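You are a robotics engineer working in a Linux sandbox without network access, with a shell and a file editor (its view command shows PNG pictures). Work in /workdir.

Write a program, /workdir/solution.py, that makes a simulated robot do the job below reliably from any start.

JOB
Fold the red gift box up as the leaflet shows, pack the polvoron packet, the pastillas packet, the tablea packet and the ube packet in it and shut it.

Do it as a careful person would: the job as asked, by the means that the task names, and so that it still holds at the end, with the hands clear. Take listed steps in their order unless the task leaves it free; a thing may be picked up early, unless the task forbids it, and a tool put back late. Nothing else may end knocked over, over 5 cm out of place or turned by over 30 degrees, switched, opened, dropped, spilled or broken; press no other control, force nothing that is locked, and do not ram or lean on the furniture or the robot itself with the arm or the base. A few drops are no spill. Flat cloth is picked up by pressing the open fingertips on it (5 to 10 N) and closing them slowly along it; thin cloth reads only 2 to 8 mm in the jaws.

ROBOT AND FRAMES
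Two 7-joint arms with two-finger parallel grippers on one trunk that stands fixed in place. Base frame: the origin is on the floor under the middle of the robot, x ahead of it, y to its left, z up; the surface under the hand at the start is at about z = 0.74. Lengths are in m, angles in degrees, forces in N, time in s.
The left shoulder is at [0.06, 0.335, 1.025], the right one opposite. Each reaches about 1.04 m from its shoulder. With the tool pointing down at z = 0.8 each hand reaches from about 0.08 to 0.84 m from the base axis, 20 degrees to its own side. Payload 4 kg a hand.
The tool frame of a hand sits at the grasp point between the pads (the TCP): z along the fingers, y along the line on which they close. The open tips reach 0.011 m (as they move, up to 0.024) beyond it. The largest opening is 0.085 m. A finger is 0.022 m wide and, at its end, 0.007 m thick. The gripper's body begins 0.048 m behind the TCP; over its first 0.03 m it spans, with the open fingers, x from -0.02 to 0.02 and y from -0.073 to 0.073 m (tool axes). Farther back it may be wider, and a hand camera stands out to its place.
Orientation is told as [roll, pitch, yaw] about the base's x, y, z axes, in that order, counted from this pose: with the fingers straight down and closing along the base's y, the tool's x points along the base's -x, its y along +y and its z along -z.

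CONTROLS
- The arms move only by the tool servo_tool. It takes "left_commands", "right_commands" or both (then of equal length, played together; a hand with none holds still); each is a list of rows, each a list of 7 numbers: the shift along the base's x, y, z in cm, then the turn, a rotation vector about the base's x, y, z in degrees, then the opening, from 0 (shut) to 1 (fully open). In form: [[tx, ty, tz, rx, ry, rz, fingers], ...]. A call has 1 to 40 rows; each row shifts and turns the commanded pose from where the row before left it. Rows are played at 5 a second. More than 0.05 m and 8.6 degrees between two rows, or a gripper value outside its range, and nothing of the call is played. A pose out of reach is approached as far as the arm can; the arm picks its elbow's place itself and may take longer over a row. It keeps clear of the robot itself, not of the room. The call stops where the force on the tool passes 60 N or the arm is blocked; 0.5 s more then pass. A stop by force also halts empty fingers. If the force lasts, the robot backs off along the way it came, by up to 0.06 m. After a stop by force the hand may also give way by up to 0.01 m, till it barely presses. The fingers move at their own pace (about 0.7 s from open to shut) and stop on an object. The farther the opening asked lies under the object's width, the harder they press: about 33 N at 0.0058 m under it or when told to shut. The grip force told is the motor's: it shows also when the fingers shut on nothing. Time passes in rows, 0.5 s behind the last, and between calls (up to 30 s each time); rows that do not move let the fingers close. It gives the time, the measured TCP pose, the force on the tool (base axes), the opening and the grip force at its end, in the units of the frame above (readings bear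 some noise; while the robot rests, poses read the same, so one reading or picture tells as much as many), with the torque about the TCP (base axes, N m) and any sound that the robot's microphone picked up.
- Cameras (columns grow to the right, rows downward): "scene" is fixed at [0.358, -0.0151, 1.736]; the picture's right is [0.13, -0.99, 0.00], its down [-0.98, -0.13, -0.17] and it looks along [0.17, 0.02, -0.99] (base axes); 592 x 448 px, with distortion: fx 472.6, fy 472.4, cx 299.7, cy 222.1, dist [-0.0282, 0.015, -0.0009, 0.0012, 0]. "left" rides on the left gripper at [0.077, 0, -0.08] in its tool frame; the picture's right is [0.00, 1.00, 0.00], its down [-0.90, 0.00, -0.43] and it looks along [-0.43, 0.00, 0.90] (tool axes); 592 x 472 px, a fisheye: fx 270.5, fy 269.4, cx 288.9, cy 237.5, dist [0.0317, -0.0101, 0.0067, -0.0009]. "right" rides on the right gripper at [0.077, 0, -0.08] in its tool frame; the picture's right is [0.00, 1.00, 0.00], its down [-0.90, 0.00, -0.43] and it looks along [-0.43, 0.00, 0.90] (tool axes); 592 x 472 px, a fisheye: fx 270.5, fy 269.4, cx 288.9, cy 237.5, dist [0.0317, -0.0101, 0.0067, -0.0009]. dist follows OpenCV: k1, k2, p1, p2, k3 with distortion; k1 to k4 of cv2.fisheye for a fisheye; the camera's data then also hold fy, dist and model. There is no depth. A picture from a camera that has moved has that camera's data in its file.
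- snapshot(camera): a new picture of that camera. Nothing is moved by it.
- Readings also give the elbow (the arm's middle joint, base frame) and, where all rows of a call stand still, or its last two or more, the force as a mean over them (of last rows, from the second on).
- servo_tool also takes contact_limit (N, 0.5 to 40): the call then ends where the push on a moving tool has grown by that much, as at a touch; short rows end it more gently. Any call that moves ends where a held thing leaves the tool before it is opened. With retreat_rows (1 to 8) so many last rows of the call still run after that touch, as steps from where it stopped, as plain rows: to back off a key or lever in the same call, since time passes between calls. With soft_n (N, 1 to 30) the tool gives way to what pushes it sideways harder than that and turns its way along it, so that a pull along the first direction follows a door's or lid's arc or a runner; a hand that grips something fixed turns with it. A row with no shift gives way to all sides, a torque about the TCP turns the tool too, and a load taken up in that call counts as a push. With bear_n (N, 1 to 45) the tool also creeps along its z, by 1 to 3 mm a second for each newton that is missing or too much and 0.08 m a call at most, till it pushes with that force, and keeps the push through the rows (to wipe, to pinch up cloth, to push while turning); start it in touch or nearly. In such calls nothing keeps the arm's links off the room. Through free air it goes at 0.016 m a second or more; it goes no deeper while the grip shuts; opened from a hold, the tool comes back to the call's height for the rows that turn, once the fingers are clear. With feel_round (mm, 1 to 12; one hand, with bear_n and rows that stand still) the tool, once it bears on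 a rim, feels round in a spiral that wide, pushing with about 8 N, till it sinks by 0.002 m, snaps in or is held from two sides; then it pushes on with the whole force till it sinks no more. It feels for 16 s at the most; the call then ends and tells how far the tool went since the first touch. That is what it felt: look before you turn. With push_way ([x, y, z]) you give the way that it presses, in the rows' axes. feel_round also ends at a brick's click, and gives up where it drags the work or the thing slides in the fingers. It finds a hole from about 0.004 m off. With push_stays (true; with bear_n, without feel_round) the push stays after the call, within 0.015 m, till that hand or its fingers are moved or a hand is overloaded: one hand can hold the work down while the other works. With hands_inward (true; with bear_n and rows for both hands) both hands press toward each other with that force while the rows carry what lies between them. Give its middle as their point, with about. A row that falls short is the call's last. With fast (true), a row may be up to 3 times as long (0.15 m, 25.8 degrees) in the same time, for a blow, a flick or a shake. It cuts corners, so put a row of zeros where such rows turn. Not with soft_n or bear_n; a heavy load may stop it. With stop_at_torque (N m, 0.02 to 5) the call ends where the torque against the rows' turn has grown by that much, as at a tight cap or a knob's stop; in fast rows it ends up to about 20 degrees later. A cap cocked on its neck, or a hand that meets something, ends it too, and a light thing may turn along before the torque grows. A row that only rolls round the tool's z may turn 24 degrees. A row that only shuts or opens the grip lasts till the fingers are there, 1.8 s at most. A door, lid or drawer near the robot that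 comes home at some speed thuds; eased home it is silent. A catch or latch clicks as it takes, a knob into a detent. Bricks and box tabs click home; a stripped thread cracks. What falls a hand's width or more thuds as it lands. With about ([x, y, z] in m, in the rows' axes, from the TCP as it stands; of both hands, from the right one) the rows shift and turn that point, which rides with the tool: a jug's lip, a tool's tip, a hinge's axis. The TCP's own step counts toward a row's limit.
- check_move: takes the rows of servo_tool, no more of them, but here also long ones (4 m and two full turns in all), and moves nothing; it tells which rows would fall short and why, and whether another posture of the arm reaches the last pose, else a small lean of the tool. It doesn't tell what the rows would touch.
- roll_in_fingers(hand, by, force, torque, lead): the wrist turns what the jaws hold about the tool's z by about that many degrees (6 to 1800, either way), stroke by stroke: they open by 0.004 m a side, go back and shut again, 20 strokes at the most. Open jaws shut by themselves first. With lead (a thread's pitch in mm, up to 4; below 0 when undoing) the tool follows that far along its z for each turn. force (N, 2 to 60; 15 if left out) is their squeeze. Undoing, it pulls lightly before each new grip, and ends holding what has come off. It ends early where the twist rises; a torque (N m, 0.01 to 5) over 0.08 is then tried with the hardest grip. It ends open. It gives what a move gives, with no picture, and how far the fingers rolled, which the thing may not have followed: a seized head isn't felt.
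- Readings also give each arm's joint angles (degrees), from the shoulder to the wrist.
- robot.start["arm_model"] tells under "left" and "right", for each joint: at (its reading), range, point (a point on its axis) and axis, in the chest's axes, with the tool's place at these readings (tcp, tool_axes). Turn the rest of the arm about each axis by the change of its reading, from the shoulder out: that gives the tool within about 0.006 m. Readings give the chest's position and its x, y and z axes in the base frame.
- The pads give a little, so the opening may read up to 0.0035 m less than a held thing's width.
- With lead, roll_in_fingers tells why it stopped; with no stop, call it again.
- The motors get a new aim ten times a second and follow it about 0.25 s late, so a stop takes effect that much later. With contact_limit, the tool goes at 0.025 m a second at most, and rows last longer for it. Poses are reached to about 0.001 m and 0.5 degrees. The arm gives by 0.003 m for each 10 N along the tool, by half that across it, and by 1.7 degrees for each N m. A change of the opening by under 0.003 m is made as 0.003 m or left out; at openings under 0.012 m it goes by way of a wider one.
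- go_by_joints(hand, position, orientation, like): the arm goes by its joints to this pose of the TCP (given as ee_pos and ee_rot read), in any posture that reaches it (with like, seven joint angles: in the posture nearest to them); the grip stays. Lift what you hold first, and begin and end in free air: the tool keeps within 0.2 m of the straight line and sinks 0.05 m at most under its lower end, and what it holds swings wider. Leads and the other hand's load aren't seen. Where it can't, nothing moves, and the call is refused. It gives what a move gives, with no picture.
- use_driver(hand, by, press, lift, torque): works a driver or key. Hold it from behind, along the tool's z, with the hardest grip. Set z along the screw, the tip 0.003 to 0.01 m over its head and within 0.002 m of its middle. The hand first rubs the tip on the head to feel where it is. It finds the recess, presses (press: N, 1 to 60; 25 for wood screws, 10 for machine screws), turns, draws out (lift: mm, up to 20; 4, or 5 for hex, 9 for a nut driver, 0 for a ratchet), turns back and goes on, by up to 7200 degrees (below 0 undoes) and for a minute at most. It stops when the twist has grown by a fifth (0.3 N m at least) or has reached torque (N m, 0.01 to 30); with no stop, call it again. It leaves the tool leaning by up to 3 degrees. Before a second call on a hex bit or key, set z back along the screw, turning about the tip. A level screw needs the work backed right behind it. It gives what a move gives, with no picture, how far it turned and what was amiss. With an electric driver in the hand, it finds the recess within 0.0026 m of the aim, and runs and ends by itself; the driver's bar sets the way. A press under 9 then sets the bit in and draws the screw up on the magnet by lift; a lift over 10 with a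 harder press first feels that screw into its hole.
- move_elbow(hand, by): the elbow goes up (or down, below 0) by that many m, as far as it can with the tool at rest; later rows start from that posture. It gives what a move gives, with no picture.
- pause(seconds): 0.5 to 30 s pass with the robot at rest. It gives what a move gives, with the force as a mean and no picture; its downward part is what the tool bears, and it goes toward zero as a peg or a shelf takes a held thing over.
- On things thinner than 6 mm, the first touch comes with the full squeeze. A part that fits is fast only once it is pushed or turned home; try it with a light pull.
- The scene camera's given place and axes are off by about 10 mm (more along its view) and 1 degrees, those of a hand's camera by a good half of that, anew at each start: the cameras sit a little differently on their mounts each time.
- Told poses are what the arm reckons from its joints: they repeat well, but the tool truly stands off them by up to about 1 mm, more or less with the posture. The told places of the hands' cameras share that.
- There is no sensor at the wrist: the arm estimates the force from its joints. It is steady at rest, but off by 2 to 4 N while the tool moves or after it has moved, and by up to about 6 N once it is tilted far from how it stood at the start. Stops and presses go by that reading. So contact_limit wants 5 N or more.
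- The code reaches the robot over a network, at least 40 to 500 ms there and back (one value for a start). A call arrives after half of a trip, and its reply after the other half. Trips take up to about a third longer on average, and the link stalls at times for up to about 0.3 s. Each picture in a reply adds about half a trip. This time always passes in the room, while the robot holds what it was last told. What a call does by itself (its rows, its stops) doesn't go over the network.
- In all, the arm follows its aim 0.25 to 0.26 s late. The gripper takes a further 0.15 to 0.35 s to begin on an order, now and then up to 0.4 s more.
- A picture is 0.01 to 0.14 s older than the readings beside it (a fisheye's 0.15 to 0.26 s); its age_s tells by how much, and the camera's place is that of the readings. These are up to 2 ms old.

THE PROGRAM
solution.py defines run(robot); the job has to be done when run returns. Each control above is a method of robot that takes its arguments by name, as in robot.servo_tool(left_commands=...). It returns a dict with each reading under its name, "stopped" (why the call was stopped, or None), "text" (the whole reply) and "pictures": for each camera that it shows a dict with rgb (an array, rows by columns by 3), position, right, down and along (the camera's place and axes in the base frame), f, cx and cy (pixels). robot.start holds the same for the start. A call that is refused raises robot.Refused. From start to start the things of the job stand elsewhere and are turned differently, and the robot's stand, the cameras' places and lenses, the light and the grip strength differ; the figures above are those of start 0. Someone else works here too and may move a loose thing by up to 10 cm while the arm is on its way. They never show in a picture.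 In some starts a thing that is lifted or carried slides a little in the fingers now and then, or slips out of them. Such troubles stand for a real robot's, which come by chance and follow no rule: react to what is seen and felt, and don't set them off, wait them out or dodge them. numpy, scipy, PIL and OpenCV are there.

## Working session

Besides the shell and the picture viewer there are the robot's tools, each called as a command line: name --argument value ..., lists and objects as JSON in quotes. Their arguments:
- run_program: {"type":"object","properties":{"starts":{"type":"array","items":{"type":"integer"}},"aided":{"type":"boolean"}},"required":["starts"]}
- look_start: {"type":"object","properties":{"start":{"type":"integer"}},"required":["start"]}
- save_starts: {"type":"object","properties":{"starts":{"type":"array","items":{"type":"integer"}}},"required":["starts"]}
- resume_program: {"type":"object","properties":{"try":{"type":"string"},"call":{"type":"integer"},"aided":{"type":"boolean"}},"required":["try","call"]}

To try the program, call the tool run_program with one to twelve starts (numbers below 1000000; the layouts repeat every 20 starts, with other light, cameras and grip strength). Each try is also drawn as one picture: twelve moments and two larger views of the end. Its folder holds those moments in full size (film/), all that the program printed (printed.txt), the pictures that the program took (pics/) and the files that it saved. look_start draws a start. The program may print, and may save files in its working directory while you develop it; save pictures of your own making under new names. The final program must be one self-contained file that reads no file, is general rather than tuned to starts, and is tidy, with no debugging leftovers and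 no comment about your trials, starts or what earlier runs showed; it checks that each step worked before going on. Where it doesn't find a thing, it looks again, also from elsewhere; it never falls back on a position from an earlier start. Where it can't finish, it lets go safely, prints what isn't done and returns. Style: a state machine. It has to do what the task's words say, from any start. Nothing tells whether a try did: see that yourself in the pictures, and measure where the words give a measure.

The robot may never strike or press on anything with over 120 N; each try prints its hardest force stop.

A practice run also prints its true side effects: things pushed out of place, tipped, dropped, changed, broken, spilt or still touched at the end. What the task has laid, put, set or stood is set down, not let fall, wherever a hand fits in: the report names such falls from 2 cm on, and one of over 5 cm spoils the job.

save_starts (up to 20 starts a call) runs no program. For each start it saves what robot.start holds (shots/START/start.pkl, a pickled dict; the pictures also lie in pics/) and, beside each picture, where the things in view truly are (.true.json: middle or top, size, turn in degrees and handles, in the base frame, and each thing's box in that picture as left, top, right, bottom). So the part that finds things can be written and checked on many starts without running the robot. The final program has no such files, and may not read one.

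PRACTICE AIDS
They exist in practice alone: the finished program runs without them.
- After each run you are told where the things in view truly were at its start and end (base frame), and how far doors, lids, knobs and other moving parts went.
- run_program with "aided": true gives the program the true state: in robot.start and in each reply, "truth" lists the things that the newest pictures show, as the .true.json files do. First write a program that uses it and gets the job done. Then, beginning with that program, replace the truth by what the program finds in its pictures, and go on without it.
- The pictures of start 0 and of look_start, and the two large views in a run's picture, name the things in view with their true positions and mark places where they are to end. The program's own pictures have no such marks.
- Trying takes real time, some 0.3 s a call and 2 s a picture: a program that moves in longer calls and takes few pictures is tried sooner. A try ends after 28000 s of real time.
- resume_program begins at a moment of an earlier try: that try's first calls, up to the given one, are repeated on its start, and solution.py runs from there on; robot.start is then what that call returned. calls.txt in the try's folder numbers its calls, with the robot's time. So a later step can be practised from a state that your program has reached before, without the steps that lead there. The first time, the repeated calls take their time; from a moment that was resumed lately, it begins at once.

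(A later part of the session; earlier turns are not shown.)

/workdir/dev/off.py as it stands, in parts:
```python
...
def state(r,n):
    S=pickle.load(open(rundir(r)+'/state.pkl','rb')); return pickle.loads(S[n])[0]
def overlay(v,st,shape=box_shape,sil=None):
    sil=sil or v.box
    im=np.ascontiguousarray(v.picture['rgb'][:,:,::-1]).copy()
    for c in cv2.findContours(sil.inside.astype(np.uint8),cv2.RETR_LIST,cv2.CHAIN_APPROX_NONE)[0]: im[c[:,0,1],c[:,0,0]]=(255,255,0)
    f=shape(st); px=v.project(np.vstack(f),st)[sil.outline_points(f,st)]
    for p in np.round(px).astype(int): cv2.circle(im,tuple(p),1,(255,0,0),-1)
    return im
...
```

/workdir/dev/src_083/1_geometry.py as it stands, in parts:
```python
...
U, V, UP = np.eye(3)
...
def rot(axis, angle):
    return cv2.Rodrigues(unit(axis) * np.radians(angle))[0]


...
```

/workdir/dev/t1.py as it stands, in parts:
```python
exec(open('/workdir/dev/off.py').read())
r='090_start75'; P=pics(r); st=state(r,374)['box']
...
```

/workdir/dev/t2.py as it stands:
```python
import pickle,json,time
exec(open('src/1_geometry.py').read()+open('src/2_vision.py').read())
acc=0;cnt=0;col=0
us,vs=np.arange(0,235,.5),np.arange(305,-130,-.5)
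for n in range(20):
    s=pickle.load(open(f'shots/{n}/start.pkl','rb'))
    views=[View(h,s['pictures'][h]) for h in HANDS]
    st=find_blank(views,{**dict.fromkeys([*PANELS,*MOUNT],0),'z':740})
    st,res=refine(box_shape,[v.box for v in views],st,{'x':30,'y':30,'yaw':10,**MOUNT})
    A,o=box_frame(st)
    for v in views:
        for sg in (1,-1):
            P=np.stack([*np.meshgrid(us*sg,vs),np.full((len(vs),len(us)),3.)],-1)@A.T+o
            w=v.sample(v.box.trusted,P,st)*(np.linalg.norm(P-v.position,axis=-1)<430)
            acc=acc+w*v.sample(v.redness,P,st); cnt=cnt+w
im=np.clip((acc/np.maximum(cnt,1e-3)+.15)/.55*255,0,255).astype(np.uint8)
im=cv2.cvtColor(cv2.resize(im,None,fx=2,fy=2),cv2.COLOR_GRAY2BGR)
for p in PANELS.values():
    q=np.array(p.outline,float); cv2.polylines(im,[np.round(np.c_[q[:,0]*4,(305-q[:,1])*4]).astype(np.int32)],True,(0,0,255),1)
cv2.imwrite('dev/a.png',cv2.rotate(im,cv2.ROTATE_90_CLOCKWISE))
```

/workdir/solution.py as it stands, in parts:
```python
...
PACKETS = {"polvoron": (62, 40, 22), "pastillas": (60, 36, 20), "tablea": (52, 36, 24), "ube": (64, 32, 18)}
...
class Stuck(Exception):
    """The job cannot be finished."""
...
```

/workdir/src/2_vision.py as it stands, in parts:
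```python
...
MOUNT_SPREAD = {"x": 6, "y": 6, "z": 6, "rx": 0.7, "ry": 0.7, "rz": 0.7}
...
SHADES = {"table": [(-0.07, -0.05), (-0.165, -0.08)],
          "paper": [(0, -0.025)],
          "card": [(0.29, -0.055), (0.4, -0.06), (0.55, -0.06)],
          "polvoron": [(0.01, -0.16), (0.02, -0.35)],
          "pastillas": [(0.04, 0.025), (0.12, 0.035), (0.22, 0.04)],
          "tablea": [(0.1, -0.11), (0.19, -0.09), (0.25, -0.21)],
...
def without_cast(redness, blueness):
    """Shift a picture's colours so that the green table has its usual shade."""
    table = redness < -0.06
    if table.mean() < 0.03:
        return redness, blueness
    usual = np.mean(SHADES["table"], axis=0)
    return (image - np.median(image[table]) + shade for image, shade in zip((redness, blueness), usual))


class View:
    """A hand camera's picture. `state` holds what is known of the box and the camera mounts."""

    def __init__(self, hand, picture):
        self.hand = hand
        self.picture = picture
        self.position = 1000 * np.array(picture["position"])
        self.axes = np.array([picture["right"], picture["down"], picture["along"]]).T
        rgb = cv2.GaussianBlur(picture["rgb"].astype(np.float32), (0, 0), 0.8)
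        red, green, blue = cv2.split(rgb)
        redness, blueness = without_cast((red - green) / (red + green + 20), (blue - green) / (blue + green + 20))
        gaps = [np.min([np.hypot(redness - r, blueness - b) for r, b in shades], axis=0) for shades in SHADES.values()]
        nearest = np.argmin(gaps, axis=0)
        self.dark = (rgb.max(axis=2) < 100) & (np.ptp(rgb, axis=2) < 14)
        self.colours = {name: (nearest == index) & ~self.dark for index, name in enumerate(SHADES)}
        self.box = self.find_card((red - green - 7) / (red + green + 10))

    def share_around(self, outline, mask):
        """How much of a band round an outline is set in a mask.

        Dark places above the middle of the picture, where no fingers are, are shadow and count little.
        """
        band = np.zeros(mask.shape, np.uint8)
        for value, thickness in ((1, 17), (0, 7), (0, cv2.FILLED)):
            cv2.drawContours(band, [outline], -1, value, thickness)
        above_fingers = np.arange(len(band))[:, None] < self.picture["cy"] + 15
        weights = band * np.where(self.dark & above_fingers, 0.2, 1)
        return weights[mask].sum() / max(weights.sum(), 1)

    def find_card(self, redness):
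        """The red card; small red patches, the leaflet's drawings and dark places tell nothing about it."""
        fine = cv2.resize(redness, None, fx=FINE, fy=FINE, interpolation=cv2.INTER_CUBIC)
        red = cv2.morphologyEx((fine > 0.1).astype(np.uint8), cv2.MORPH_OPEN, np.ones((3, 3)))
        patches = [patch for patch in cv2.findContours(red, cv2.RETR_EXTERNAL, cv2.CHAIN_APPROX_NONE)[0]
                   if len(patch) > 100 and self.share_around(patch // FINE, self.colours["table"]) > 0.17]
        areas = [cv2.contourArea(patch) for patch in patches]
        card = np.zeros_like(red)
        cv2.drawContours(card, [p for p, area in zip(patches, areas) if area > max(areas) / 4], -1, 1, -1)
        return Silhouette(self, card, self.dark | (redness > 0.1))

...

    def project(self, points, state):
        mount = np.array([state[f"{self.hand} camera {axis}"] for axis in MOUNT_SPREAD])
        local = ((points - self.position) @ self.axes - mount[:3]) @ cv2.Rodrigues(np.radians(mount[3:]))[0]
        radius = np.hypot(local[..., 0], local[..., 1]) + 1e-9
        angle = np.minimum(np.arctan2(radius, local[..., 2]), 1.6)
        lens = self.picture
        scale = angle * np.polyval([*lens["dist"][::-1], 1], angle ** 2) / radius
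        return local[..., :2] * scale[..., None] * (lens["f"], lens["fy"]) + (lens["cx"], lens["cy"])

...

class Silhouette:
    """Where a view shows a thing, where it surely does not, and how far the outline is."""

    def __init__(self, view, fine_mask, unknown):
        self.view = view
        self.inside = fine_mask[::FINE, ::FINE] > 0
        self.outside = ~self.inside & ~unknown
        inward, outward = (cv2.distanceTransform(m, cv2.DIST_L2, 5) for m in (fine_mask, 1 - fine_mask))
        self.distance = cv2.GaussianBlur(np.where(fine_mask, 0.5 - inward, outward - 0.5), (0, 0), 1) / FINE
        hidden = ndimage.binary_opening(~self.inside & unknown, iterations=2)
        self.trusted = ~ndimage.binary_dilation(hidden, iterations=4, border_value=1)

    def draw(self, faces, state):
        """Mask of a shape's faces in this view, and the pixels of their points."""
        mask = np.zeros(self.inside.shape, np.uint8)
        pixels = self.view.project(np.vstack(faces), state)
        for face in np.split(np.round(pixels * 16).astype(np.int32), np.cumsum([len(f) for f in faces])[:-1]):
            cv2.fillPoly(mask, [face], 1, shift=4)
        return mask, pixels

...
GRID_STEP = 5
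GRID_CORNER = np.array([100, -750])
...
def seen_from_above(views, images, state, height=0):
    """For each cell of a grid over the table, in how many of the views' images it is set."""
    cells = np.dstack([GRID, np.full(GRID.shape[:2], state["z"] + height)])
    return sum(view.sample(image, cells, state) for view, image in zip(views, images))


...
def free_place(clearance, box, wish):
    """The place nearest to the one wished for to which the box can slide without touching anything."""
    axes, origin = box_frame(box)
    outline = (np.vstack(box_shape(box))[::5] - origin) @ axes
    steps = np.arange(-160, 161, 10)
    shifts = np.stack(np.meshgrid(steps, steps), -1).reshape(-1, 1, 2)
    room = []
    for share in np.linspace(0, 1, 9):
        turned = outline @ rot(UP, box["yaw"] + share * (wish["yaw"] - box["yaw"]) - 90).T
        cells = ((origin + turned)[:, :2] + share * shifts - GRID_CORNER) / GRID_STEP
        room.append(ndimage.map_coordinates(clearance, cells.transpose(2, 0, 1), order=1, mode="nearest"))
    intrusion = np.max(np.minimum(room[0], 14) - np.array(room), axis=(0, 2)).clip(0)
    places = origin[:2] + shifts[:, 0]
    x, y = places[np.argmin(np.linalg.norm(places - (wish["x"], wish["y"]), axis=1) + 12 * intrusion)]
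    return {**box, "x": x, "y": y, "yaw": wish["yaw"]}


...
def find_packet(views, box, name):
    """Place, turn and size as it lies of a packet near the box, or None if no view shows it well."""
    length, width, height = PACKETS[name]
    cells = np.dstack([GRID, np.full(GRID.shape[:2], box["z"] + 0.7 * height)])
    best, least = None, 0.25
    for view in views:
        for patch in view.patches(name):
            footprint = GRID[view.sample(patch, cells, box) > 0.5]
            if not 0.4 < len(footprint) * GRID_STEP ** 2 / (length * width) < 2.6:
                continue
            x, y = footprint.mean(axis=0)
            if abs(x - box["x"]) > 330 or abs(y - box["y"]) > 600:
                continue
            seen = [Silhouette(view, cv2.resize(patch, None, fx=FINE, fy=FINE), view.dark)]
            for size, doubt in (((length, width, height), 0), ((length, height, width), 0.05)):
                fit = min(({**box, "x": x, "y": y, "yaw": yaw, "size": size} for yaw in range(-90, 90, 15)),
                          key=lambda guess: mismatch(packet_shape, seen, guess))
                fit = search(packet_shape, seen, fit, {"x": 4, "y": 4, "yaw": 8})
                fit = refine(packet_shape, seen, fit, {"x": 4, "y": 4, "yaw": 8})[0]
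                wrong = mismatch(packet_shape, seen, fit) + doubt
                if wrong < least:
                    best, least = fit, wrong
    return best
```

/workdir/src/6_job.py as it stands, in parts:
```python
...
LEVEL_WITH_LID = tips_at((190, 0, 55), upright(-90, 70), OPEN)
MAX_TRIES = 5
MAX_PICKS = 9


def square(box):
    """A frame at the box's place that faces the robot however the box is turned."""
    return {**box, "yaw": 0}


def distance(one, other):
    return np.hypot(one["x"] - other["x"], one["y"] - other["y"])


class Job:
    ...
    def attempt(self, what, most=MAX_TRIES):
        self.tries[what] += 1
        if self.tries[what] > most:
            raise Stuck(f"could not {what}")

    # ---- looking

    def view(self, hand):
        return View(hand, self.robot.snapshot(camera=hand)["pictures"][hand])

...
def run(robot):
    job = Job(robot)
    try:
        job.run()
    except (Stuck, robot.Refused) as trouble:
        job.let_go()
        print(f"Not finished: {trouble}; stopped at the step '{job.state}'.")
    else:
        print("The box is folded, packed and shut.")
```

```bash
cd /workdir; cp -r src dev/src_091; python3 - <<'E'
p='src/2_vision.py'; s=open(p).read()
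old_start=s.index('class View:')
s=s.replace('''    usual = np.mean(SHADES["table"], axis=0)
''','''    usual = np.mean(SHADES["table"], axis=0).tolist()
''')
s=s.replace('''class View:
    """A hand camera's picture. `state` holds what is known of the box and the camera mounts."""

    def __init__(self, hand, picture):
        self.hand = hand
        self.picture = picture
        self.position = 1000 * np.array(picture["position"])
        self.axes = np.array([picture["right"], picture["down"], picture["along"]]).T
''','''class Camera:
    """A hand's fisheye as it stood for a picture. `state` holds what is known of its mount and of the box."""

    def __init__(self, hand, picture):
        self.hand = hand
        self.position = 1000 * np.array(picture["position"])
        self.axes = np.array([picture["right"], picture["down"], picture["along"]]).T
        self.distortion = [*picture["dist"][::-1], 1]
        self.focus = picture["f"], picture["fy"]
        self.centre = picture["cx"], picture["cy"]

    def project(self, points, state):
        mount = np.array([state[f"{self.hand} camera {axis}"] for axis in MOUNT_SPREAD])
        local = ((points - self.position) @ self.axes - mount[:3]) @ cv2.Rodrigues(np.radians(mount[3:]))[0]
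        radius = np.hypot(local[..., 0], local[..., 1]) + 1e-9
        angle = np.minimum(np.arctan2(radius, local[..., 2]), 1.6)
        scale = angle * np.polyval(self.distortion, angle ** 2) / radius
        return local[..., :2] * scale[..., None] * self.focus + self.centre

    def sample(self, image, points, state):
        """Values of an image at points in the room; 0 where they are out of it."""
        pixels = self.project(points, state)
        return ndimage.map_coordinates(image.astype(np.float32), [pixels[..., 1], pixels[..., 0]], order=1)


class View:
    """What a hand camera's picture shows, by its colours."""

    def __init__(self, hand, picture):
        self.camera = Camera(hand, picture)
''')
a=s.index('''    def project(self, points, state):''', s.index('class View:')); b=s.index('class Silhouette:')
s=s[:a].rstrip()+'\n\n\n'+s[b:]
s=s.replace('< self.picture["cy"] + 15','< self.camera.centre[1] + 15')
s=s.replace('return Silhouette(self, card,','return Silhouette(self.camera, card,')
s=s.replace('''    def __init__(self, view, fine_mask, unknown):
        self.view = view''','''    def __init__(self, camera, fine_mask, unknown):
        self.camera = camera''')
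s=s.replace('self.view.project(','self.camera.project(')
s=s.replace('view.sample(','view.camera.sample(')
s=s.replace('[Silhouette(view, cv2.resize','[Silhouette(view.camera, cv2.resize')
old=s[s.index('    room = []\n'):s.index('    places = origin[:2] + shifts')]
new='''
    def room(share):
        turned = outline @ rot(UP, box["yaw"] + share * (wish["yaw"] - box["yaw"]) - 90).T
        cells = ((origin + turned)[:, :2] + share * shifts - GRID_CORNER) / GRID_STEP
        return ndimage.map_coordinates(clearance, cells.transpose(2, 0, 1), order=1, mode="nearest")

    needed = np.minimum(room(0), 14)
    intrusion = np.max([(needed - room(share)).max(axis=1) for share in np.linspace(0, 1, 9)], axis=0).clip(0)
'''
s=s.replace(old,new)
open(p,'w').write(s)
p='dev/off.py'; s=open(p).read()
s=s.replace("v.picture['rgb']","v.rgb").replace("v.project(","v.camera.project(")
s+='''
_V=View
class View(_V):
    def __init__(s,h,p): super().__init__(h,p); s.rgb=p['rgb']
'''
open(p,'w').write(s)
E
diff dev/src_091/2_vision.py src/2_vision.py | head -120; grep -n "\.picture\|\.view\b" src/*.py; python3 dev/t2.py
```

```text
22c22
<     usual = np.mean(SHADES["table"], axis=0)
---
>     usual = np.mean(SHADES["table"], axis=0).tolist()
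26,27c26,27
< class View:
<     """A hand camera's picture. `state` holds what is known of the box and the camera mounts."""
---
> class Camera:
>     """A hand's fisheye as it stood for a picture. `state` holds what is known of its mount and of the box."""
31d30
<         self.picture = picture
33a33,55
>         self.distortion = [*picture["dist"][::-1], 1]
>         self.focus = picture["f"], picture["fy"]
>         self.centre = picture["cx"], picture["cy"]
> 
>     def project(self, points, state):
>         mount = np.array([state[f"{self.hand} camera {axis}"] for axis in MOUNT_SPREAD])
>         local = ((points - self.position) @ self.axes - mount[:3]) @ cv2.Rodrigues(np.radians(mount[3:]))[0]
>         radius = np.hypot(local[..., 0], local[..., 1]) + 1e-9
>         angle = np.minimum(np.arctan2(radius, local[..., 2]), 1.6)
>         scale = angle * np.polyval(self.distortion, angle ** 2) / radius
>         return local[..., :2] * scale[..., None] * self.focus + self.centre
> 
>     def sample(self, image, points, state):
>         """Values of an image at points in the room; 0 where they are out of it."""
>         pixels = self.project(points, state)
>         return ndimage.map_coordinates(image.astype(np.float32), [pixels[..., 1], pixels[..., 0]], order=1)
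> 
> 
> class View:
>     """What a hand camera's picture shows, by its colours."""
> 
>     def __init__(self, hand, picture):
>         self.camera = Camera(hand, picture)
51c73
<         above_fingers = np.arange(len(band))[:, None] < self.picture["cy"] + 15
---
>         above_fingers = np.arange(len(band))[:, None] < self.camera.centre[1] + 15
64c86
<         return Silhouette(self, card, self.dark | (redness > 0.1))
---
>         return Silhouette(self.camera, card, self.dark | (redness > 0.1))
77,90d98
<     def project(self, points, state):
<         mount = np.array([state[f"{self.hand} camera {axis}"] for axis in MOUNT_SPREAD])
<         local = ((points - self.position) @ self.axes - mount[:3]) @ cv2.Rodrigues(np.radians(mount[3:]))[0]
<         radius = np.hypot(local[..., 0], local[..., 1]) + 1e-9
<         angle = np.minimum(np.arctan2(radius, local[..., 2]), 1.6)
<         lens = self.picture
<         scale = angle * np.polyval([*lens["dist"][::-1], 1], angle ** 2) / radius
<         return local[..., :2] * scale[..., None] * (lens["f"], lens["fy"]) + (lens["cx"], lens["cy"])
< 
<     def sample(self, image, points, state):
<         """Values of an image of this view at points in the room; 0 where they are out of it."""
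<         pixels = self.project(points, state)
<         return ndimage.map_coordinates(image.astype(np.float32), [pixels[..., 1], pixels[..., 0]], order=1)
< 
95,96c103,104
<     def __init__(self, view, fine_mask, unknown):
<         self.view = view
---
>     def __init__(self, camera, fine_mask, unknown):
>         self.camera = camera
107c115
<         pixels = self.view.project(np.vstack(faces), state)
---
>         pixels = self.camera.project(np.vstack(faces), state)
123c131
<         pixels = (self.view.project(points, state) + 0.5) * FINE - 0.5
---
>         pixels = (self.camera.project(points, state) + 0.5) * FINE - 0.5
223c231
<     return sum(view.sample(image, cells, state) for view, image in zip(views, images))
---
>     return sum(view.camera.sample(image, cells, state) for view, image in zip(views, images))
254,255c262,263
<     room = []
<     for share in np.linspace(0, 1, 9):
---
> 
>     def room(share):
258,259c266,269
<         room.append(ndimage.map_coordinates(clearance, cells.transpose(2, 0, 1), order=1, mode="nearest"))
<     intrusion = np.max(np.minimum(room[0], 14) - np.array(room), axis=(0, 2)).clip(0)
---
>         return ndimage.map_coordinates(clearance, cells.transpose(2, 0, 1), order=1, mode="nearest")
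> 
>     needed = np.minimum(room(0), 14)
>     intrusion = np.max([(needed - room(share)).max(axis=1) for share in np.linspace(0, 1, 9)], axis=0).clip(0)
284c294
<             footprint = GRID[view.sample(patch, cells, box) > 0.5]
---
>             footprint = GRID[view.camera.sample(patch, cells, box) > 0.5]
290c300
<             seen = [Silhouette(view, cv2.resize(patch, None, fx=FINE, fy=FINE), view.dark)]
---
>             seen = [Silhouette(view.camera, cv2.resize(patch, None, fx=FINE, fy=FINE), view.dark)]
src/6_job.py:59:        return [self.view(hand) for hand in HANDS]
src/6_job.py:97:        seen = fit_box([self.view(hand) for hand in HANDS], guess, list(expected))[0]
src/6_job.py:121:            seen = find_packet([self.view(self.hands.hand("work"))], self.box, name)
import         rss 87 peak 87 traced 0/0
loaded         rss 113 peak 113 traced 0/0
one view       rss 167 peak 170 traced 7/51
find_blank     rss 180 peak 180 traced 14/58
8 views        rss 240 peak 240 traced 72/115
search         rss 240 peak 240 traced 72/73
refine         rss 241 peak 241 traced 72/75
clear          rss 241 peak 241 traced 72/80
del            rss 146 peak 241 traced 0/72
free_place     rss 146 peak 241 traced 0/15
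483.6862785226281 -52.52161183808159
2              rss 182 peak 241 traced 15/58
fit            rss 182 peak 241 traced 15/17
True
polvoron       rss 183 peak 241 traced 15/45
False
pastillas      rss 183 peak 241 traced 15/20
True
tablea         rss 183 peak 241 traced 15/45
False
ube            rss 183 peak 241 traced 15/20
```

```bash
cd /workdir; python3 - <<'E'
p='src/6_job.py'; s=open(p).read()
s=s.replace('''MAX_TRIES = 5
MAX_PICKS = 9
''','''MAX_TRIES = 5
MAX_PICKS = 9

# The states in their order, and what each is to get done.
STATES = {"survey": "finding the flat box",
          "front": "folding the front wall",
          "back": "folding the back wall",
          "ears": "folding the ears in",
          "sides": "locking the sides",
          "pack": "packing {packets}",
          "flaps": "creasing the lid's flaps",
          "shut": "shutting the lid"}
''')
s=s.replace('''            raise Stuck(f"could not {what}")
''','''            raise Stuck(f"could not {what}")

    def undone(self):
        tasks = list(STATES.values())[list(STATES).index(self.state):]
        return "; ".join(tasks).format(packets=", ".join(name for name in PACKETS if name not in self.packed))
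''')
s=s.replace('''        print(f"Not finished: {trouble}; stopped at the step '{job.state}'.")''','''        print(f"Stopped: {trouble}. Not done: {job.undone()}.")''')
open(p,'w').write(s)
E
cat dev/mk.py; python3 dev/mk.py final; awk 'length>120' solution.py; wc -l solution.py; python3 - <<'E'
import ast,collections,re
src=open('/workdir/solution.py').read(); t=ast.parse(src)
uses=collections.Counter()
for n in ast.walk(t):
    if isinstance(n,ast.Name) and isinstance(n.ctx,ast.Load): uses[n.id]+=1
    if isinstance(n,ast.Attribute) and isinstance(n.ctx,ast.Load): uses[n.attr]+=1
defs=set()
for n in ast.walk(t):
    if isinstance(n,(ast.FunctionDef,ast.ClassDef)): defs.add(n.name)
    if isinstance(n,ast.Name) and isinstance(n.ctx,ast.Store): defs.add(n.id)
    if isinstance(n,ast.Attribute) and isinstance(n.ctx,ast.Store): defs.add(n.attr)
    if isinstance(n,(ast.Import,ast.ImportFrom)): defs|={a.asname or a.name for a in n.names}
print('unused',sorted(d for d in defs if not uses[d]))
for f in ast.walk(t):
    if isinstance(f,ast.FunctionDef):
        loads={n.id for n in ast.walk(f) if isinstance(n,ast.Name) and isinstance(n.ctx,ast.Load)}
        stores={n.id for n in ast.walk(f) if isinstance(n,ast.Name) and isinstance(n.ctx,ast.Store)}|{a.arg for a in f.args.args}
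        u=stores-loads-{'self','_'}
        if u: print(f.name,u)
print(re.findall(r'.*(?:truth|open\(|pickle|TODO|debug|start \d).*',src))
ns={}; exec(src,ns)
j=ns['Job'].__new__(ns['Job']); j.state='pack'; j.packed=['polvoron']; print(j.undone())
E
```

```text
import sys, glob, pickle, zlib, base64, py_compile, os
os.chdir('/workdir')
src = ''.join(open(f).read() for f in sorted(glob.glob('src/[1-9]_*.py')))
a = [x for x in sys.argv[1:] if '=' not in x]; o = dict(x.split('=') for x in sys.argv[1:] if '=' in x)
if a[:1] != ['final']:
    st, n = None, 0
    if a:
        n = int(a[1]); st = base64.b64encode(zlib.compress(pickle.load(open(glob.glob('runs/%s*/state.pkl' % a[0])[0], 'rb'))[n]))
    src += '\nSTATE = %r\nCALL = %d\nSTOP = %r\nGOTO = %r\n' % (st, n, o.get('stop'), o.get('state')) + open('dev/wrap.py').read()
    if 'extra' in o: src += open(o['extra']).read()
open('solution.py', 'w').write(src); py_compile.compile('solution.py', doraise=True)
1512 solution.py
unused ['_', '__init__', 'back', 'ears', 'flaps', 'pack', 'shut', 'survey']
is_held_back {'role', 'direction', 'by'}
expect_width {'least', 'most', 'otherwise', 'role'}
press {'force', 'give', 'sideways'}
force_down {'give', 'most'}
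[]
packing pastillas, tablea, ube; creasing the lid's flaps; shutting the lid
```

run_program --starts '[100,101,102,103,104,105,106,107,108,109]'

```text
start 100: the program ran to its end; ended at 672 s after 350 calls; force stops 0; side effects: none; picture: runs/092_start100/film.png
truly, at the start (base frame, m): red gift box middle [0.475, -0.033, 0.741], turned -65.0 degrees; polvoron packet middle [0.429, 0.309, 0.751], turned -70.0 degrees; red gift box inside top [0.478, -0.031, 0.743], turned -65.0 degrees; pastillas packet middle [0.553, 0.265, 0.75], turned -67.0 degrees; tablea packet middle [0.425, -0.326, 0.752], turned -103.0 degrees; ube packet middle [0.588, -0.296, 0.749], turned -91.0 degrees; red gift box right wall top middle [0.543, -0.177, 0.741], turned to 0.0 degrees (shut 90.0, open 0.0); red gift box right outer wall middle [0.528, -0.146, 0.741], turned to -0.0 degrees (shut 90.0, open 0.0); red gift box right inner wall middle [0.558, -0.208, 0.741], turned to 0.0 degrees (shut 90.0, open 0.0); red gift box right front ear middle [0.444, -0.176, 0.741], turned to -0.0 degrees (shut 90.0, open 0.0); red gift box right back ear middle [0.605, -0.099, 0.741], turned to 0.0 degrees (shut 90.0, open 0.0); red gift box front wall middle [0.393, -0.071, 0.741], turned to 0.0 degrees (shut 90.0, open 0.0); red gift box left back ear middle [0.505, 0.111, 0.741], turned to 0.0 degrees (shut 90.0, open 0.0); red gift box back wall middle [0.557, 0.006, 0.741], turned to -0.0 degrees (shut 90.0, open 0.0); red gift box left lid wing middle [0.592, 0.14, 0.741], turned to 0.0 degrees (shut 90.0, open 0.0); red gift box left inner wall middle [0.391, 0.143, 0.741], turned to 0.0 degrees (shut 90.0, open 0.0)
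truly, at the end (base frame, m): red gift box left wall top middle [0.497, 0.089, 0.804], turned to 91.4 degrees (shut 90.0, open 0.0); red gift box right wall top middle [0.493, -0.091, 0.805], turned to 87.8 degrees (shut 90.0, open 0.0); red gift box left outer wall middle [0.497, 0.093, 0.773], turned to 89.6 degrees (shut 90.0, open 0.0); red gift box right outer wall middle [0.493, -0.094, 0.773], turned to 89.6 degrees (shut 90.0, open 0.0); red gift box left lid wing middle [0.498, 0.081, 0.779], turned to 90.9 degrees (shut 90.0, open 0.0); red gift box left inner wall middle [0.497, 0.085, 0.773], turned to 88.0 degrees (shut 90.0, open 0.0); red gift box right lid wing middle [0.494, -0.082, 0.779], turned to 91.6 degrees (shut 90.0, open 0.0); red gift box right inner wall middle [0.493, -0.087, 0.774], turned to 91.5 degrees (shut 90.0, open 0.0); red gift box lid middle [0.496, -0.001, 0.802], turned to 91.2 degrees (shut 90.0, open 0.0); red gift box tuck flap middle [0.439, 0.0, 0.772], turned to 88.4 degrees (shut 90.0, open 0.0); red gift box front wall middle [0.436, 0.0, 0.773], turned to 89.3 degrees (shut 90.0, open 0.0); red gift box back wall middle [0.554, -0.002, 0.773], turned to 91.1 degrees (shut 90.0, open 0.0); box leaflet middle [0.87, -0.044, 0.873], turned -97.0 degrees
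truly, parts that move: red gift box right wall top turns from 90 (shut) to 0 (open) degrees: 0 at the start, 0 to 98 on the way, 87.8 at the end; red gift box right outer wall turns from 90 (shut) to 0 (open) degrees: -0 at the start, -0 to 90.4 on the way, 89.6 at the end; red gift box right inner wall turns from 90 (shut) to 0 (open) degrees: 0 at the start, 0 to 103.6 on the way, 91.5 at the end; red gift box right front ear turns from 90 (shut) to 0 (open) degrees: -0 at the start, -0 to 166 on the way, 89.5 at the end; red gift box right back ear turns from 90 (shut) to 0 (open) degrees: 0 at the start, -32.6 to 156.6 on the way, 89.5 at the end; red gift box front wall turns from 90 (shut) to 0 (open) degrees: 0 at the start, 0 to 128.1 on the way, 89.3 at the end; red gift box left back ear turns from 90 (shut) to 0 (open) degrees: 0 at the start, -11.9 to 159.5 on the way, 89.5 at the end; red gift box back wall turns from 90 (shut) to 0 (open) degrees: -0 at the start, -0.5 to 148.1 on the way, 91.1 at the end
The box is folded, packed and shut.

start 101: the program ran to its end; ended at 640 s after 333 calls; force stops 0; side effects: none; picture: runs/092_start101/film.png
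truly, at the start (base frame, m): red gift box middle [0.476, 0.006, 0.741], turned -93.0 degrees; polvoron packet middle [0.434, 0.3, 0.751], turned -98.0 degrees; red gift box inside top [0.48, 0.006, 0.743], turned -93.0 degrees; pastillas packet middle [0.599, 0.321, 0.75], turned -95.0 degrees; tablea packet middle [0.449, -0.297, 0.752], turned -86.0 degrees; ube packet middle [0.56, -0.273, 0.749], turned -115.0 degrees; red gift box right inner wall middle [0.467, -0.188, 0.741], turned to 0.0 degrees (shut 90.0, open 0.0); red gift box right wall top middle [0.468, -0.153, 0.741], turned to 0.0 degrees (shut 90.0, open 0.0); red gift box right outer wall middle [0.47, -0.119, 0.741], turned to -0.0 degrees (shut 90.0, open 0.0); red gift box right back ear middle [0.559, -0.114, 0.741], turned to 0.0 degrees (shut 90.0, open 0.0); red gift box right front ear middle [0.381, -0.105, 0.741], turned to -0.0 degrees (shut 90.0, open 0.0); red gift box right lid wing middle [0.651, -0.108, 0.741], turned to 0.0 degrees (shut 90.0, open 0.0); red gift box back wall middle [0.567, 0.002, 0.741], turned to -0.0 degrees (shut 90.0, open 0.0); red gift box front wall middle [0.386, 0.011, 0.741], turned to 0.0 degrees (shut 90.0, open 0.0); red gift box lid middle [0.655, -0.003, 0.741], turned to -0.0 degrees (shut 90.0, open 0.0); red gift box left front ear middle [0.393, 0.127, 0.741], turned to -0.0 degrees (shut 90.0, open 0.0)
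truly, at the end (base frame, m): red gift box right wall top middle [0.492, -0.093, 0.805], turned to 86.0 degrees (shut 90.0, open 0.0); red gift box left wall top middle [0.485, 0.088, 0.805], turned to 89.1 degrees (shut 90.0, open 0.0); red gift box right outer wall middle [0.492, -0.096, 0.773], turned to 89.6 degrees (shut 90.0, open 0.0); red gift box left outer wall middle [0.485, 0.091, 0.773], turned to 89.6 degrees (shut 90.0, open 0.0); red gift box right lid wing middle [0.492, -0.084, 0.779], turned to 90.4 degrees (shut 90.0, open 0.0); red gift box right inner wall middle [0.491, -0.089, 0.774], turned to 93.4 degrees (shut 90.0, open 0.0); red gift box left inner wall middle [0.485, 0.084, 0.774], turned to 90.3 degrees (shut 90.0, open 0.0); red gift box left lid wing middle [0.486, 0.078, 0.779], turned to 94.6 degrees (shut 90.0, open 0.0); red gift box lid middle [0.489, -0.002, 0.802], turned to 91.2 degrees (shut 90.0, open 0.0); red gift box back wall middle [0.547, 0.0, 0.773], turned to 91.1 degrees (shut 90.0, open 0.0); red gift box tuck flap middle [0.432, -0.004, 0.772], turned to 88.4 degrees (shut 90.0, open 0.0); red gift box front wall middle [0.429, -0.005, 0.773], turned to 89.2 degrees (shut 90.0, open 0.0); box leaflet middle [0.895, 0.035, 0.873], turned -83.0 degrees
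truly, parts that move: red gift box right inner wall turns from 90 (shut) to 0 (open) degrees: 0 at the start, 0 to 110 on the way, 93.4 at the end; red gift box right wall top turns from 90 (shut) to 0 (open) degrees: 0 at the start, 0 to 98.5 on the way, 86 at the end; red gift box right outer wall turns from 90 (shut) to 0 (open) degrees: -0 at the start, -0 to 90.4 on the way, 89.6 at the end; red gift box right back ear turns from 90 (shut) to 0 (open) degrees: 0 at the start, -10.3 to 158.9 on the way, 89.5 at the end; red gift box right front ear turns from 90 (shut) to 0 (open) degrees: -0 at the start, -0 to 163.4 on the way, 89.5 at the end; red gift box right lid wing turns from 90 (shut) to 0 (open) degrees: 0 at the start, -0.9 to 172 on the way, 90.4 at the end; red gift box back wall turns from 90 (shut) to 0 (open) degrees: -0 at the start, -0.7 to 147.1 on the way, 91.1 at the end; red gift box front wall turns from 90 (shut) to 0 (open) degrees: 0 at the start, 0 to 128.6 on the way, 89.2 at the end
The box is folded, packed and shut.

start 102: the program ran to its end; ended at 652 s after 340 calls; force stops 0; side effects: none; picture: runs/092_start102/film.png
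truly, at the start (base frame, m): red gift box middle [0.382, -0.087, 0.741], turned -74.0 degrees; polvoron packet middle [0.344, 0.259, 0.751], turned -89.0 degrees; red gift box inside top [0.386, -0.086, 0.743], turned -74.0 degrees; pastillas packet middle [0.509, 0.23, 0.75], turned -82.0 degrees; tablea packet middle [0.371, -0.383, 0.752], turned -97.0 degrees; ube packet middle [0.46, -0.382, 0.749], turned -99.0 degrees; red gift box right inner wall middle [0.434, -0.274, 0.741], turned to 0.0 degrees (shut 90.0, open 0.0); red gift box right wall top middle [0.424, -0.241, 0.741], turned to 0.0 degrees (shut 90.0, open 0.0); red gift box right outer wall middle [0.415, -0.207, 0.741], turned to -0.0 degrees (shut 90.0, open 0.0); red gift box right back ear middle [0.499, -0.175, 0.741], turned to 0.0 degrees (shut 90.0, open 0.0); red gift box right front ear middle [0.327, -0.223, 0.741], turned to -0.0 degrees (shut 90.0, open 0.0); red gift box right lid wing middle [0.583, -0.14, 0.741], turned to 0.0 degrees (shut 90.0, open 0.0); red gift box left lid wing middle [0.527, 0.063, 0.741], turned to 0.0 degrees (shut 90.0, open 0.0); red gift box left back ear middle [0.436, 0.049, 0.741], turned to 0.0 degrees (shut 90.0, open 0.0); red gift box back wall middle [0.469, -0.063, 0.741], turned to -0.0 degrees (shut 90.0, open 0.0); red gift box lid middle [0.555, -0.039, 0.741], turned to -0.0 degrees (shut 90.0, open 0.0)
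truly, at the end (base frame, m): red gift box left wall top middle [0.478, 0.09, 0.805], turned to 86.7 degrees (shut 90.0, open 0.0); red gift box right wall top middle [0.479, -0.09, 0.805], turned to 88.5 degrees (shut 90.0, open 0.0); red gift box left outer wall middle [0.478, 0.094, 0.773], turned to 89.6 degrees (shut 90.0, open 0.0); red gift box right outer wall middle [0.479, -0.093, 0.773], turned to 89.6 degrees (shut 90.0, open 0.0); red gift box left lid wing middle [0.479, 0.082, 0.779], turned to 91.1 degrees (shut 90.0, open 0.0); red gift box left inner wall middle [0.478, 0.087, 0.774], turned to 92.7 degrees (shut 90.0, open 0.0); red gift box right lid wing middle [0.48, -0.081, 0.779], turned to 91.0 degrees (shut 90.0, open 0.0); red gift box right inner wall middle [0.479, -0.086, 0.774], turned to 90.8 degrees (shut 90.0, open 0.0); red gift box lid middle [0.479, 0.0, 0.802], turned to 91.5 degrees (shut 90.0, open 0.0); red gift box back wall middle [0.537, 0.0, 0.773], turned to 90.8 degrees (shut 90.0, open 0.0); red gift box front wall middle [0.419, 0.0, 0.773], turned to 89.6 degrees (shut 90.0, open 0.0); box leaflet middle [0.797, -0.083, 0.873], turned -87.0 degrees
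truly, parts that move: red gift box right inner wall turns from 90 (shut) to 0 (open) degrees: 0 at the start, -0.1 to 109.5 on the way, 90.8 at the end; red gift box right wall top turns from 90 (shut) to 0 (open) degrees: 0 at the start, -0.1 to 98.4 on the way, 88.5 at the end; red gift box right outer wall turns from 90 (shut) to 0 (open) degrees: -0 at the start, -0 to 90.4 on the way, 89.6 at the end; red gift box right back ear turns from 90 (shut) to 0 (open) degrees: 0 at the start, -33.2 to 158.9 on the way, 89.5 at the end; red gift box right front ear turns from 90 (shut) to 0 (open) degrees: -0 at the start, -0 to 164.7 on the way, 89.5 at the end; red gift box right lid wing turns from 90 (shut) to 0 (open) degrees: 0 at the start, -1.4 to 171.8 on the way, 91 at the end; red gift box left lid wing turns from 90 (shut) to 0 (open) degrees: 0 at the start, -1.3 to 171.6 on the way, 91.1 at the end; red gift box left back ear turns from 90 (shut) to 0 (open) degrees: 0 at the start, -13.5 to 159.6 on the way, 89.5 at the end
The box is folded, packed and shut.

start 103: the program ran to its end; ended at 708 s after 356 calls; force stops 0; side effects: none; picture: runs/092_start103/film.png
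truly, at the start (base frame, m): red gift box middle [0.386, -0.011, 0.741], turned -121.0 degrees; polvoron packet middle [0.41, 0.255, 0.751], turned -90.0 degrees; red gift box inside top [0.39, -0.013, 0.743], turned -121.0 degrees; pastillas packet middle [0.546, 0.291, 0.75], turned -97.0 degrees; tablea packet middle [0.408, -0.312, 0.752], turned -86.0 degrees; ube packet middle [0.559, -0.287, 0.749], turned -85.0 degrees; red gift box left inner wall middle [0.486, 0.155, 0.741], turned to 0.0 degrees (shut 90.0, open 0.0); red gift box left wall top middle [0.468, 0.126, 0.741], turned to 0.0 degrees (shut 90.0, open 0.0); red gift box left outer wall middle [0.45, 0.096, 0.741], turned to -0.0 degrees (shut 90.0, open 0.0); red gift box left front ear middle [0.369, 0.134, 0.741], turned to -0.0 degrees (shut 90.0, open 0.0); red gift box left back ear middle [0.522, 0.043, 0.741], turned to 0.0 degrees (shut 90.0, open 0.0); red gift box right lid wing middle [0.487, -0.194, 0.741], turned to 0.0 degrees (shut 90.0, open 0.0); red gift box right back ear middle [0.403, -0.157, 0.741], turned to 0.0 degrees (shut 90.0, open 0.0); red gift box left lid wing middle [0.595, -0.013, 0.741], turned to 0.0 degrees (shut 90.0, open 0.0); red gift box lid middle [0.54, -0.103, 0.741], turned to -0.0 degrees (shut 90.0, open 0.0); red gift box front wall middle [0.309, 0.035, 0.741], turned to 0.0 degrees (shut 90.0, open 0.0)
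truly, at the end (base frame, m): red gift box left wall top middle [0.484, 0.076, 0.805], turned to 89.3 degrees (shut 90.0, open 0.0); red gift box right wall top middle [0.489, -0.104, 0.805], turned to 88.6 degrees (shut 90.0, open 0.0); red gift box left outer wall middle [0.484, 0.08, 0.773], turned to 89.6 degrees (shut 90.0, open 0.0); red gift box right outer wall middle [0.489, -0.107, 0.773], turned to 89.6 degrees (shut 90.0, open 0.0); red gift box left lid wing middle [0.485, 0.068, 0.779], turned to 91.2 degrees (shut 90.0, open 0.0); red gift box left inner wall middle [0.484, 0.072, 0.774], turned to 90.0 degrees (shut 90.0, open 0.0); red gift box right lid wing middle [0.489, -0.096, 0.779], turned to 89.1 degrees (shut 90.0, open 0.0); red gift box right inner wall middle [0.489, -0.1, 0.774], turned to 90.8 degrees (shut 90.0, open 0.0); red gift box lid middle [0.487, -0.014, 0.802], turned to 91.3 degrees (shut 90.0, open 0.0); red gift box back wall middle [0.545, -0.012, 0.773], turned to 91.0 degrees (shut 90.0, open 0.0); red gift box front wall middle [0.427, -0.016, 0.773], turned to 89.3 degrees (shut 90.0, open 0.0); box leaflet middle [0.831, -0.017, 0.873], turned -86.0 degrees
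truly, parts that move: red gift box left inner wall turns from 90 (shut) to 0 (open) degrees: 0 at the start, 0 to 110.2 on the way, 90 at the end; red gift box left wall top turns from 90 (shut) to 0 (open) degrees: 0 at the start, 0 to 98.6 on the way, 89.3 at the end; red gift box left outer wall turns from 90 (shut) to 0 (open) degrees: -0 at the start, -0 to 90.4 on the way, 89.6 at the end; red gift box left front ear turns from 90 (shut) to 0 (open) degrees: -0 at the start, -0 to 163.6 on the way, 89.5 at the end; red gift box left back ear turns from 90 (shut) to 0 (open) degrees: 0 at the start, -5.8 to 161.6 on the way, 89.5 at the end; red gift box right lid wing turns from 90 (shut) to 0 (open) degrees: 0 at the start, -1.5 to 172 on the way, 89.1 at the end; red gift box right back ear turns from 90 (shut) to 0 (open) degrees: 0 at the start, -29.2 to 155.9 on the way, 89.5 at the end; red gift box left lid wing turns from 90 (shut) to 0 (open) degrees: 0 at the start, -0.9 to 171.7 on the way, 91.2 at the end
pack: the packet is not in the fingers
pack: the packet is not in the fingers
The box is folded, packed and shut.

start 104: the program ran to its end; ended at 842 s after 371 calls; force stops 0; side effects: none; picture: runs/092_start104/film.png
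truly, at the start (base frame, m): red gift box middle [0.444, -0.114, 0.741], turned -95.0 degrees; polvoron packet middle [0.424, 0.207, 0.751], turned -91.0 degrees; red gift box inside top [0.448, -0.114, 0.743], turned -95.0 degrees; pastillas packet middle [0.575, 0.189, 0.75], turned -76.0 degrees; tablea packet middle [0.426, -0.402, 0.752], turned -113.0 degrees; ube packet middle [0.576, -0.42, 0.749], turned -92.0 degrees; red gift box right inner wall middle [0.428, -0.307, 0.741], turned to 0.0 degrees (shut 90.0, open 0.0); red gift box left inner wall middle [0.46, 0.08, 0.741], turned to 0.0 degrees (shut 90.0, open 0.0); red gift box left wall top middle [0.457, 0.045, 0.741], turned to 0.0 degrees (shut 90.0, open 0.0); red gift box left outer wall middle [0.454, 0.011, 0.741], turned to -0.0 degrees (shut 90.0, open 0.0); red gift box right wall top middle [0.431, -0.273, 0.741], turned to 0.0 degrees (shut 90.0, open 0.0); red gift box right back ear middle [0.524, -0.237, 0.741], turned to 0.0 degrees (shut 90.0, open 0.0); red gift box left front ear middle [0.364, 0.009, 0.741], turned to -0.0 degrees (shut 90.0, open 0.0); red gift box right lid wing middle [0.615, -0.233, 0.741], turned to 0.0 degrees (shut 90.0, open 0.0); red gift box left back ear middle [0.542, -0.005, 0.741], turned to 0.0 degrees (shut 90.0, open 0.0); red gift box right outer wall middle [0.434, -0.238, 0.741], turned to -0.0 degrees (shut 90.0, open 0.0)
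truly, at the end (base frame, m): red gift box left wall top middle [0.472, 0.092, 0.805], turned to 87.9 degrees (shut 90.0, open 0.0); red gift box right wall top middle [0.47, -0.088, 0.804], turned to 90.9 degrees (shut 90.0, open 0.0); red gift box left outer wall middle [0.472, 0.095, 0.773], turned to 89.6 degrees (shut 90.0, open 0.0); red gift box right outer wall middle [0.47, -0.092, 0.773], turned to 89.6 degrees (shut 90.0, open 0.0); red gift box left lid wing middle [0.472, 0.083, 0.779], turned to 91.9 degrees (shut 90.0, open 0.0); red gift box left inner wall middle [0.472, 0.088, 0.774], turned to 91.4 degrees (shut 90.0, open 0.0); red gift box right lid wing middle [0.47, -0.079, 0.779], turned to 92.4 degrees (shut 90.0, open 0.0); red gift box right inner wall middle [0.47, -0.085, 0.773], turned to 88.4 degrees (shut 90.0, open 0.0); red gift box lid middle [0.471, 0.002, 0.802], turned to 91.3 degrees (shut 90.0, open 0.0); red gift box back wall middle [0.529, 0.001, 0.773], turned to 91.0 degrees (shut 90.0, open 0.0); red gift box front wall middle [0.411, 0.003, 0.773], turned to 89.3 degrees (shut 90.0, open 0.0); box leaflet middle [0.908, -0.104, 0.873], turned -90.0 degrees
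truly, parts that move: red gift box right inner wall turns from 90 (shut) to 0 (open) degrees: 0 at the start, 0 to 99.5 on the way, 88.4 at the end; red gift box left inner wall turns from 90 (shut) to 0 (open) degrees: 0 at the start, -0.1 to 101.1 on the way, 91.4 at the end; red gift box left wall top turns from 90 (shut) to 0 (open) degrees: 0 at the start, -0.1 to 94 on the way, 87.9 at the end; red gift box left outer wall turns from 90 (shut) to 0 (open) degrees: -0 at the start, -0 to 90.4 on the way, 89.6 at the end; red gift box right wall top turns from 90 (shut) to 0 (open) degrees: 0 at the start, 0 to 98.1 on the way, 90.9 at the end; red gift box right back ear turns from 90 (shut) to 0 (open) degrees: 0 at the start, -33.1 to 158.9 on the way, 89.5 at the end; red gift box left front ear turns from 90 (shut) to 0 (open) degrees: -0 at the start, -0 to 163.2 on the way, 89.5 at the end; red gift box right lid wing turns from 90 (shut) to 0 (open) degrees: 0 at the start, -6.5 to 172 on the way, 92.4 at the end
pack: the packet is not in the fingers
The box is folded, packed and shut.

start 105: the program ran to its end; ended at 695 s after 335 calls; force stops 0; side effects: none; picture: runs/092_start105/film.png
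truly, at the start (base frame, m): red gift box middle [0.528, 0.028, 0.741], turned -120.0 degrees; polvoron packet middle [0.529, 0.338, 0.751], turned -84.0 degrees; red gift box inside top [0.532, 0.026, 0.743], turned -120.0 degrees; pastillas packet middle [0.621, 0.348, 0.75], turned -102.0 degrees; tablea packet middle [0.512, -0.257, 0.752], turned -76.0 degrees; ube packet middle [0.659, -0.282, 0.749], turned -98.0 degrees; red gift box right back ear middle [0.548, -0.117, 0.741], turned to 0.0 degrees (shut 90.0, open 0.0); red gift box right wall top middle [0.449, -0.111, 0.741], turned to 0.0 degrees (shut 90.0, open 0.0); red gift box right outer wall middle [0.466, -0.081, 0.741], turned to -0.0 degrees (shut 90.0, open 0.0); red gift box right inner wall middle [0.432, -0.141, 0.741], turned to 0.0 degrees (shut 90.0, open 0.0); red gift box right lid wing middle [0.633, -0.153, 0.741], turned to 0.0 degrees (shut 90.0, open 0.0); red gift box back wall middle [0.607, -0.017, 0.741], turned to -0.0 degrees (shut 90.0, open 0.0); red gift box right front ear middle [0.393, -0.029, 0.741], turned to -0.0 degrees (shut 90.0, open 0.0); red gift box lid middle [0.684, -0.061, 0.741], turned to -0.0 degrees (shut 90.0, open 0.0); red gift box left front ear middle [0.508, 0.173, 0.741], turned to -0.0 degrees (shut 90.0, open 0.0); red gift box left wall top middle [0.607, 0.167, 0.741], turned to 0.0 degrees (shut 90.0, open 0.0)
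truly, at the end (base frame, m): red gift box right wall top middle [0.491, -0.082, 0.805], turned to 89.0 degrees (shut 90.0, open 0.0); red gift box left wall top middle [0.494, 0.099, 0.805], turned to 86.7 degrees (shut 90.0, open 0.0); red gift box right outer wall middle [0.491, -0.085, 0.773], turned to 89.6 degrees (shut 90.0, open 0.0); red gift box left outer wall middle [0.494, 0.102, 0.773], turned to 89.6 degrees (shut 90.0, open 0.0); red gift box right lid wing middle [0.492, -0.073, 0.779], turned to 91.1 degrees (shut 90.0, open 0.0); red gift box left lid wing middle [0.494, 0.09, 0.779], turned to 91.4 degrees (shut 90.0, open 0.0); red gift box right inner wall middle [0.491, -0.078, 0.774], turned to 90.4 degrees (shut 90.0, open 0.0); red gift box left inner wall middle [0.494, 0.095, 0.774], turned to 92.7 degrees (shut 90.0, open 0.0); red gift box lid middle [0.493, 0.009, 0.802], turned to 91.1 degrees (shut 90.0, open 0.0); red gift box back wall middle [0.551, 0.008, 0.773], turned to 91.2 degrees (shut 90.0, open 0.0); red gift box tuck flap middle [0.436, 0.01, 0.772], turned to 88.5 degrees (shut 90.0, open 0.0); red gift box front wall middle [0.433, 0.01, 0.773], turned to 89.2 degrees (shut 90.0, open 0.0)
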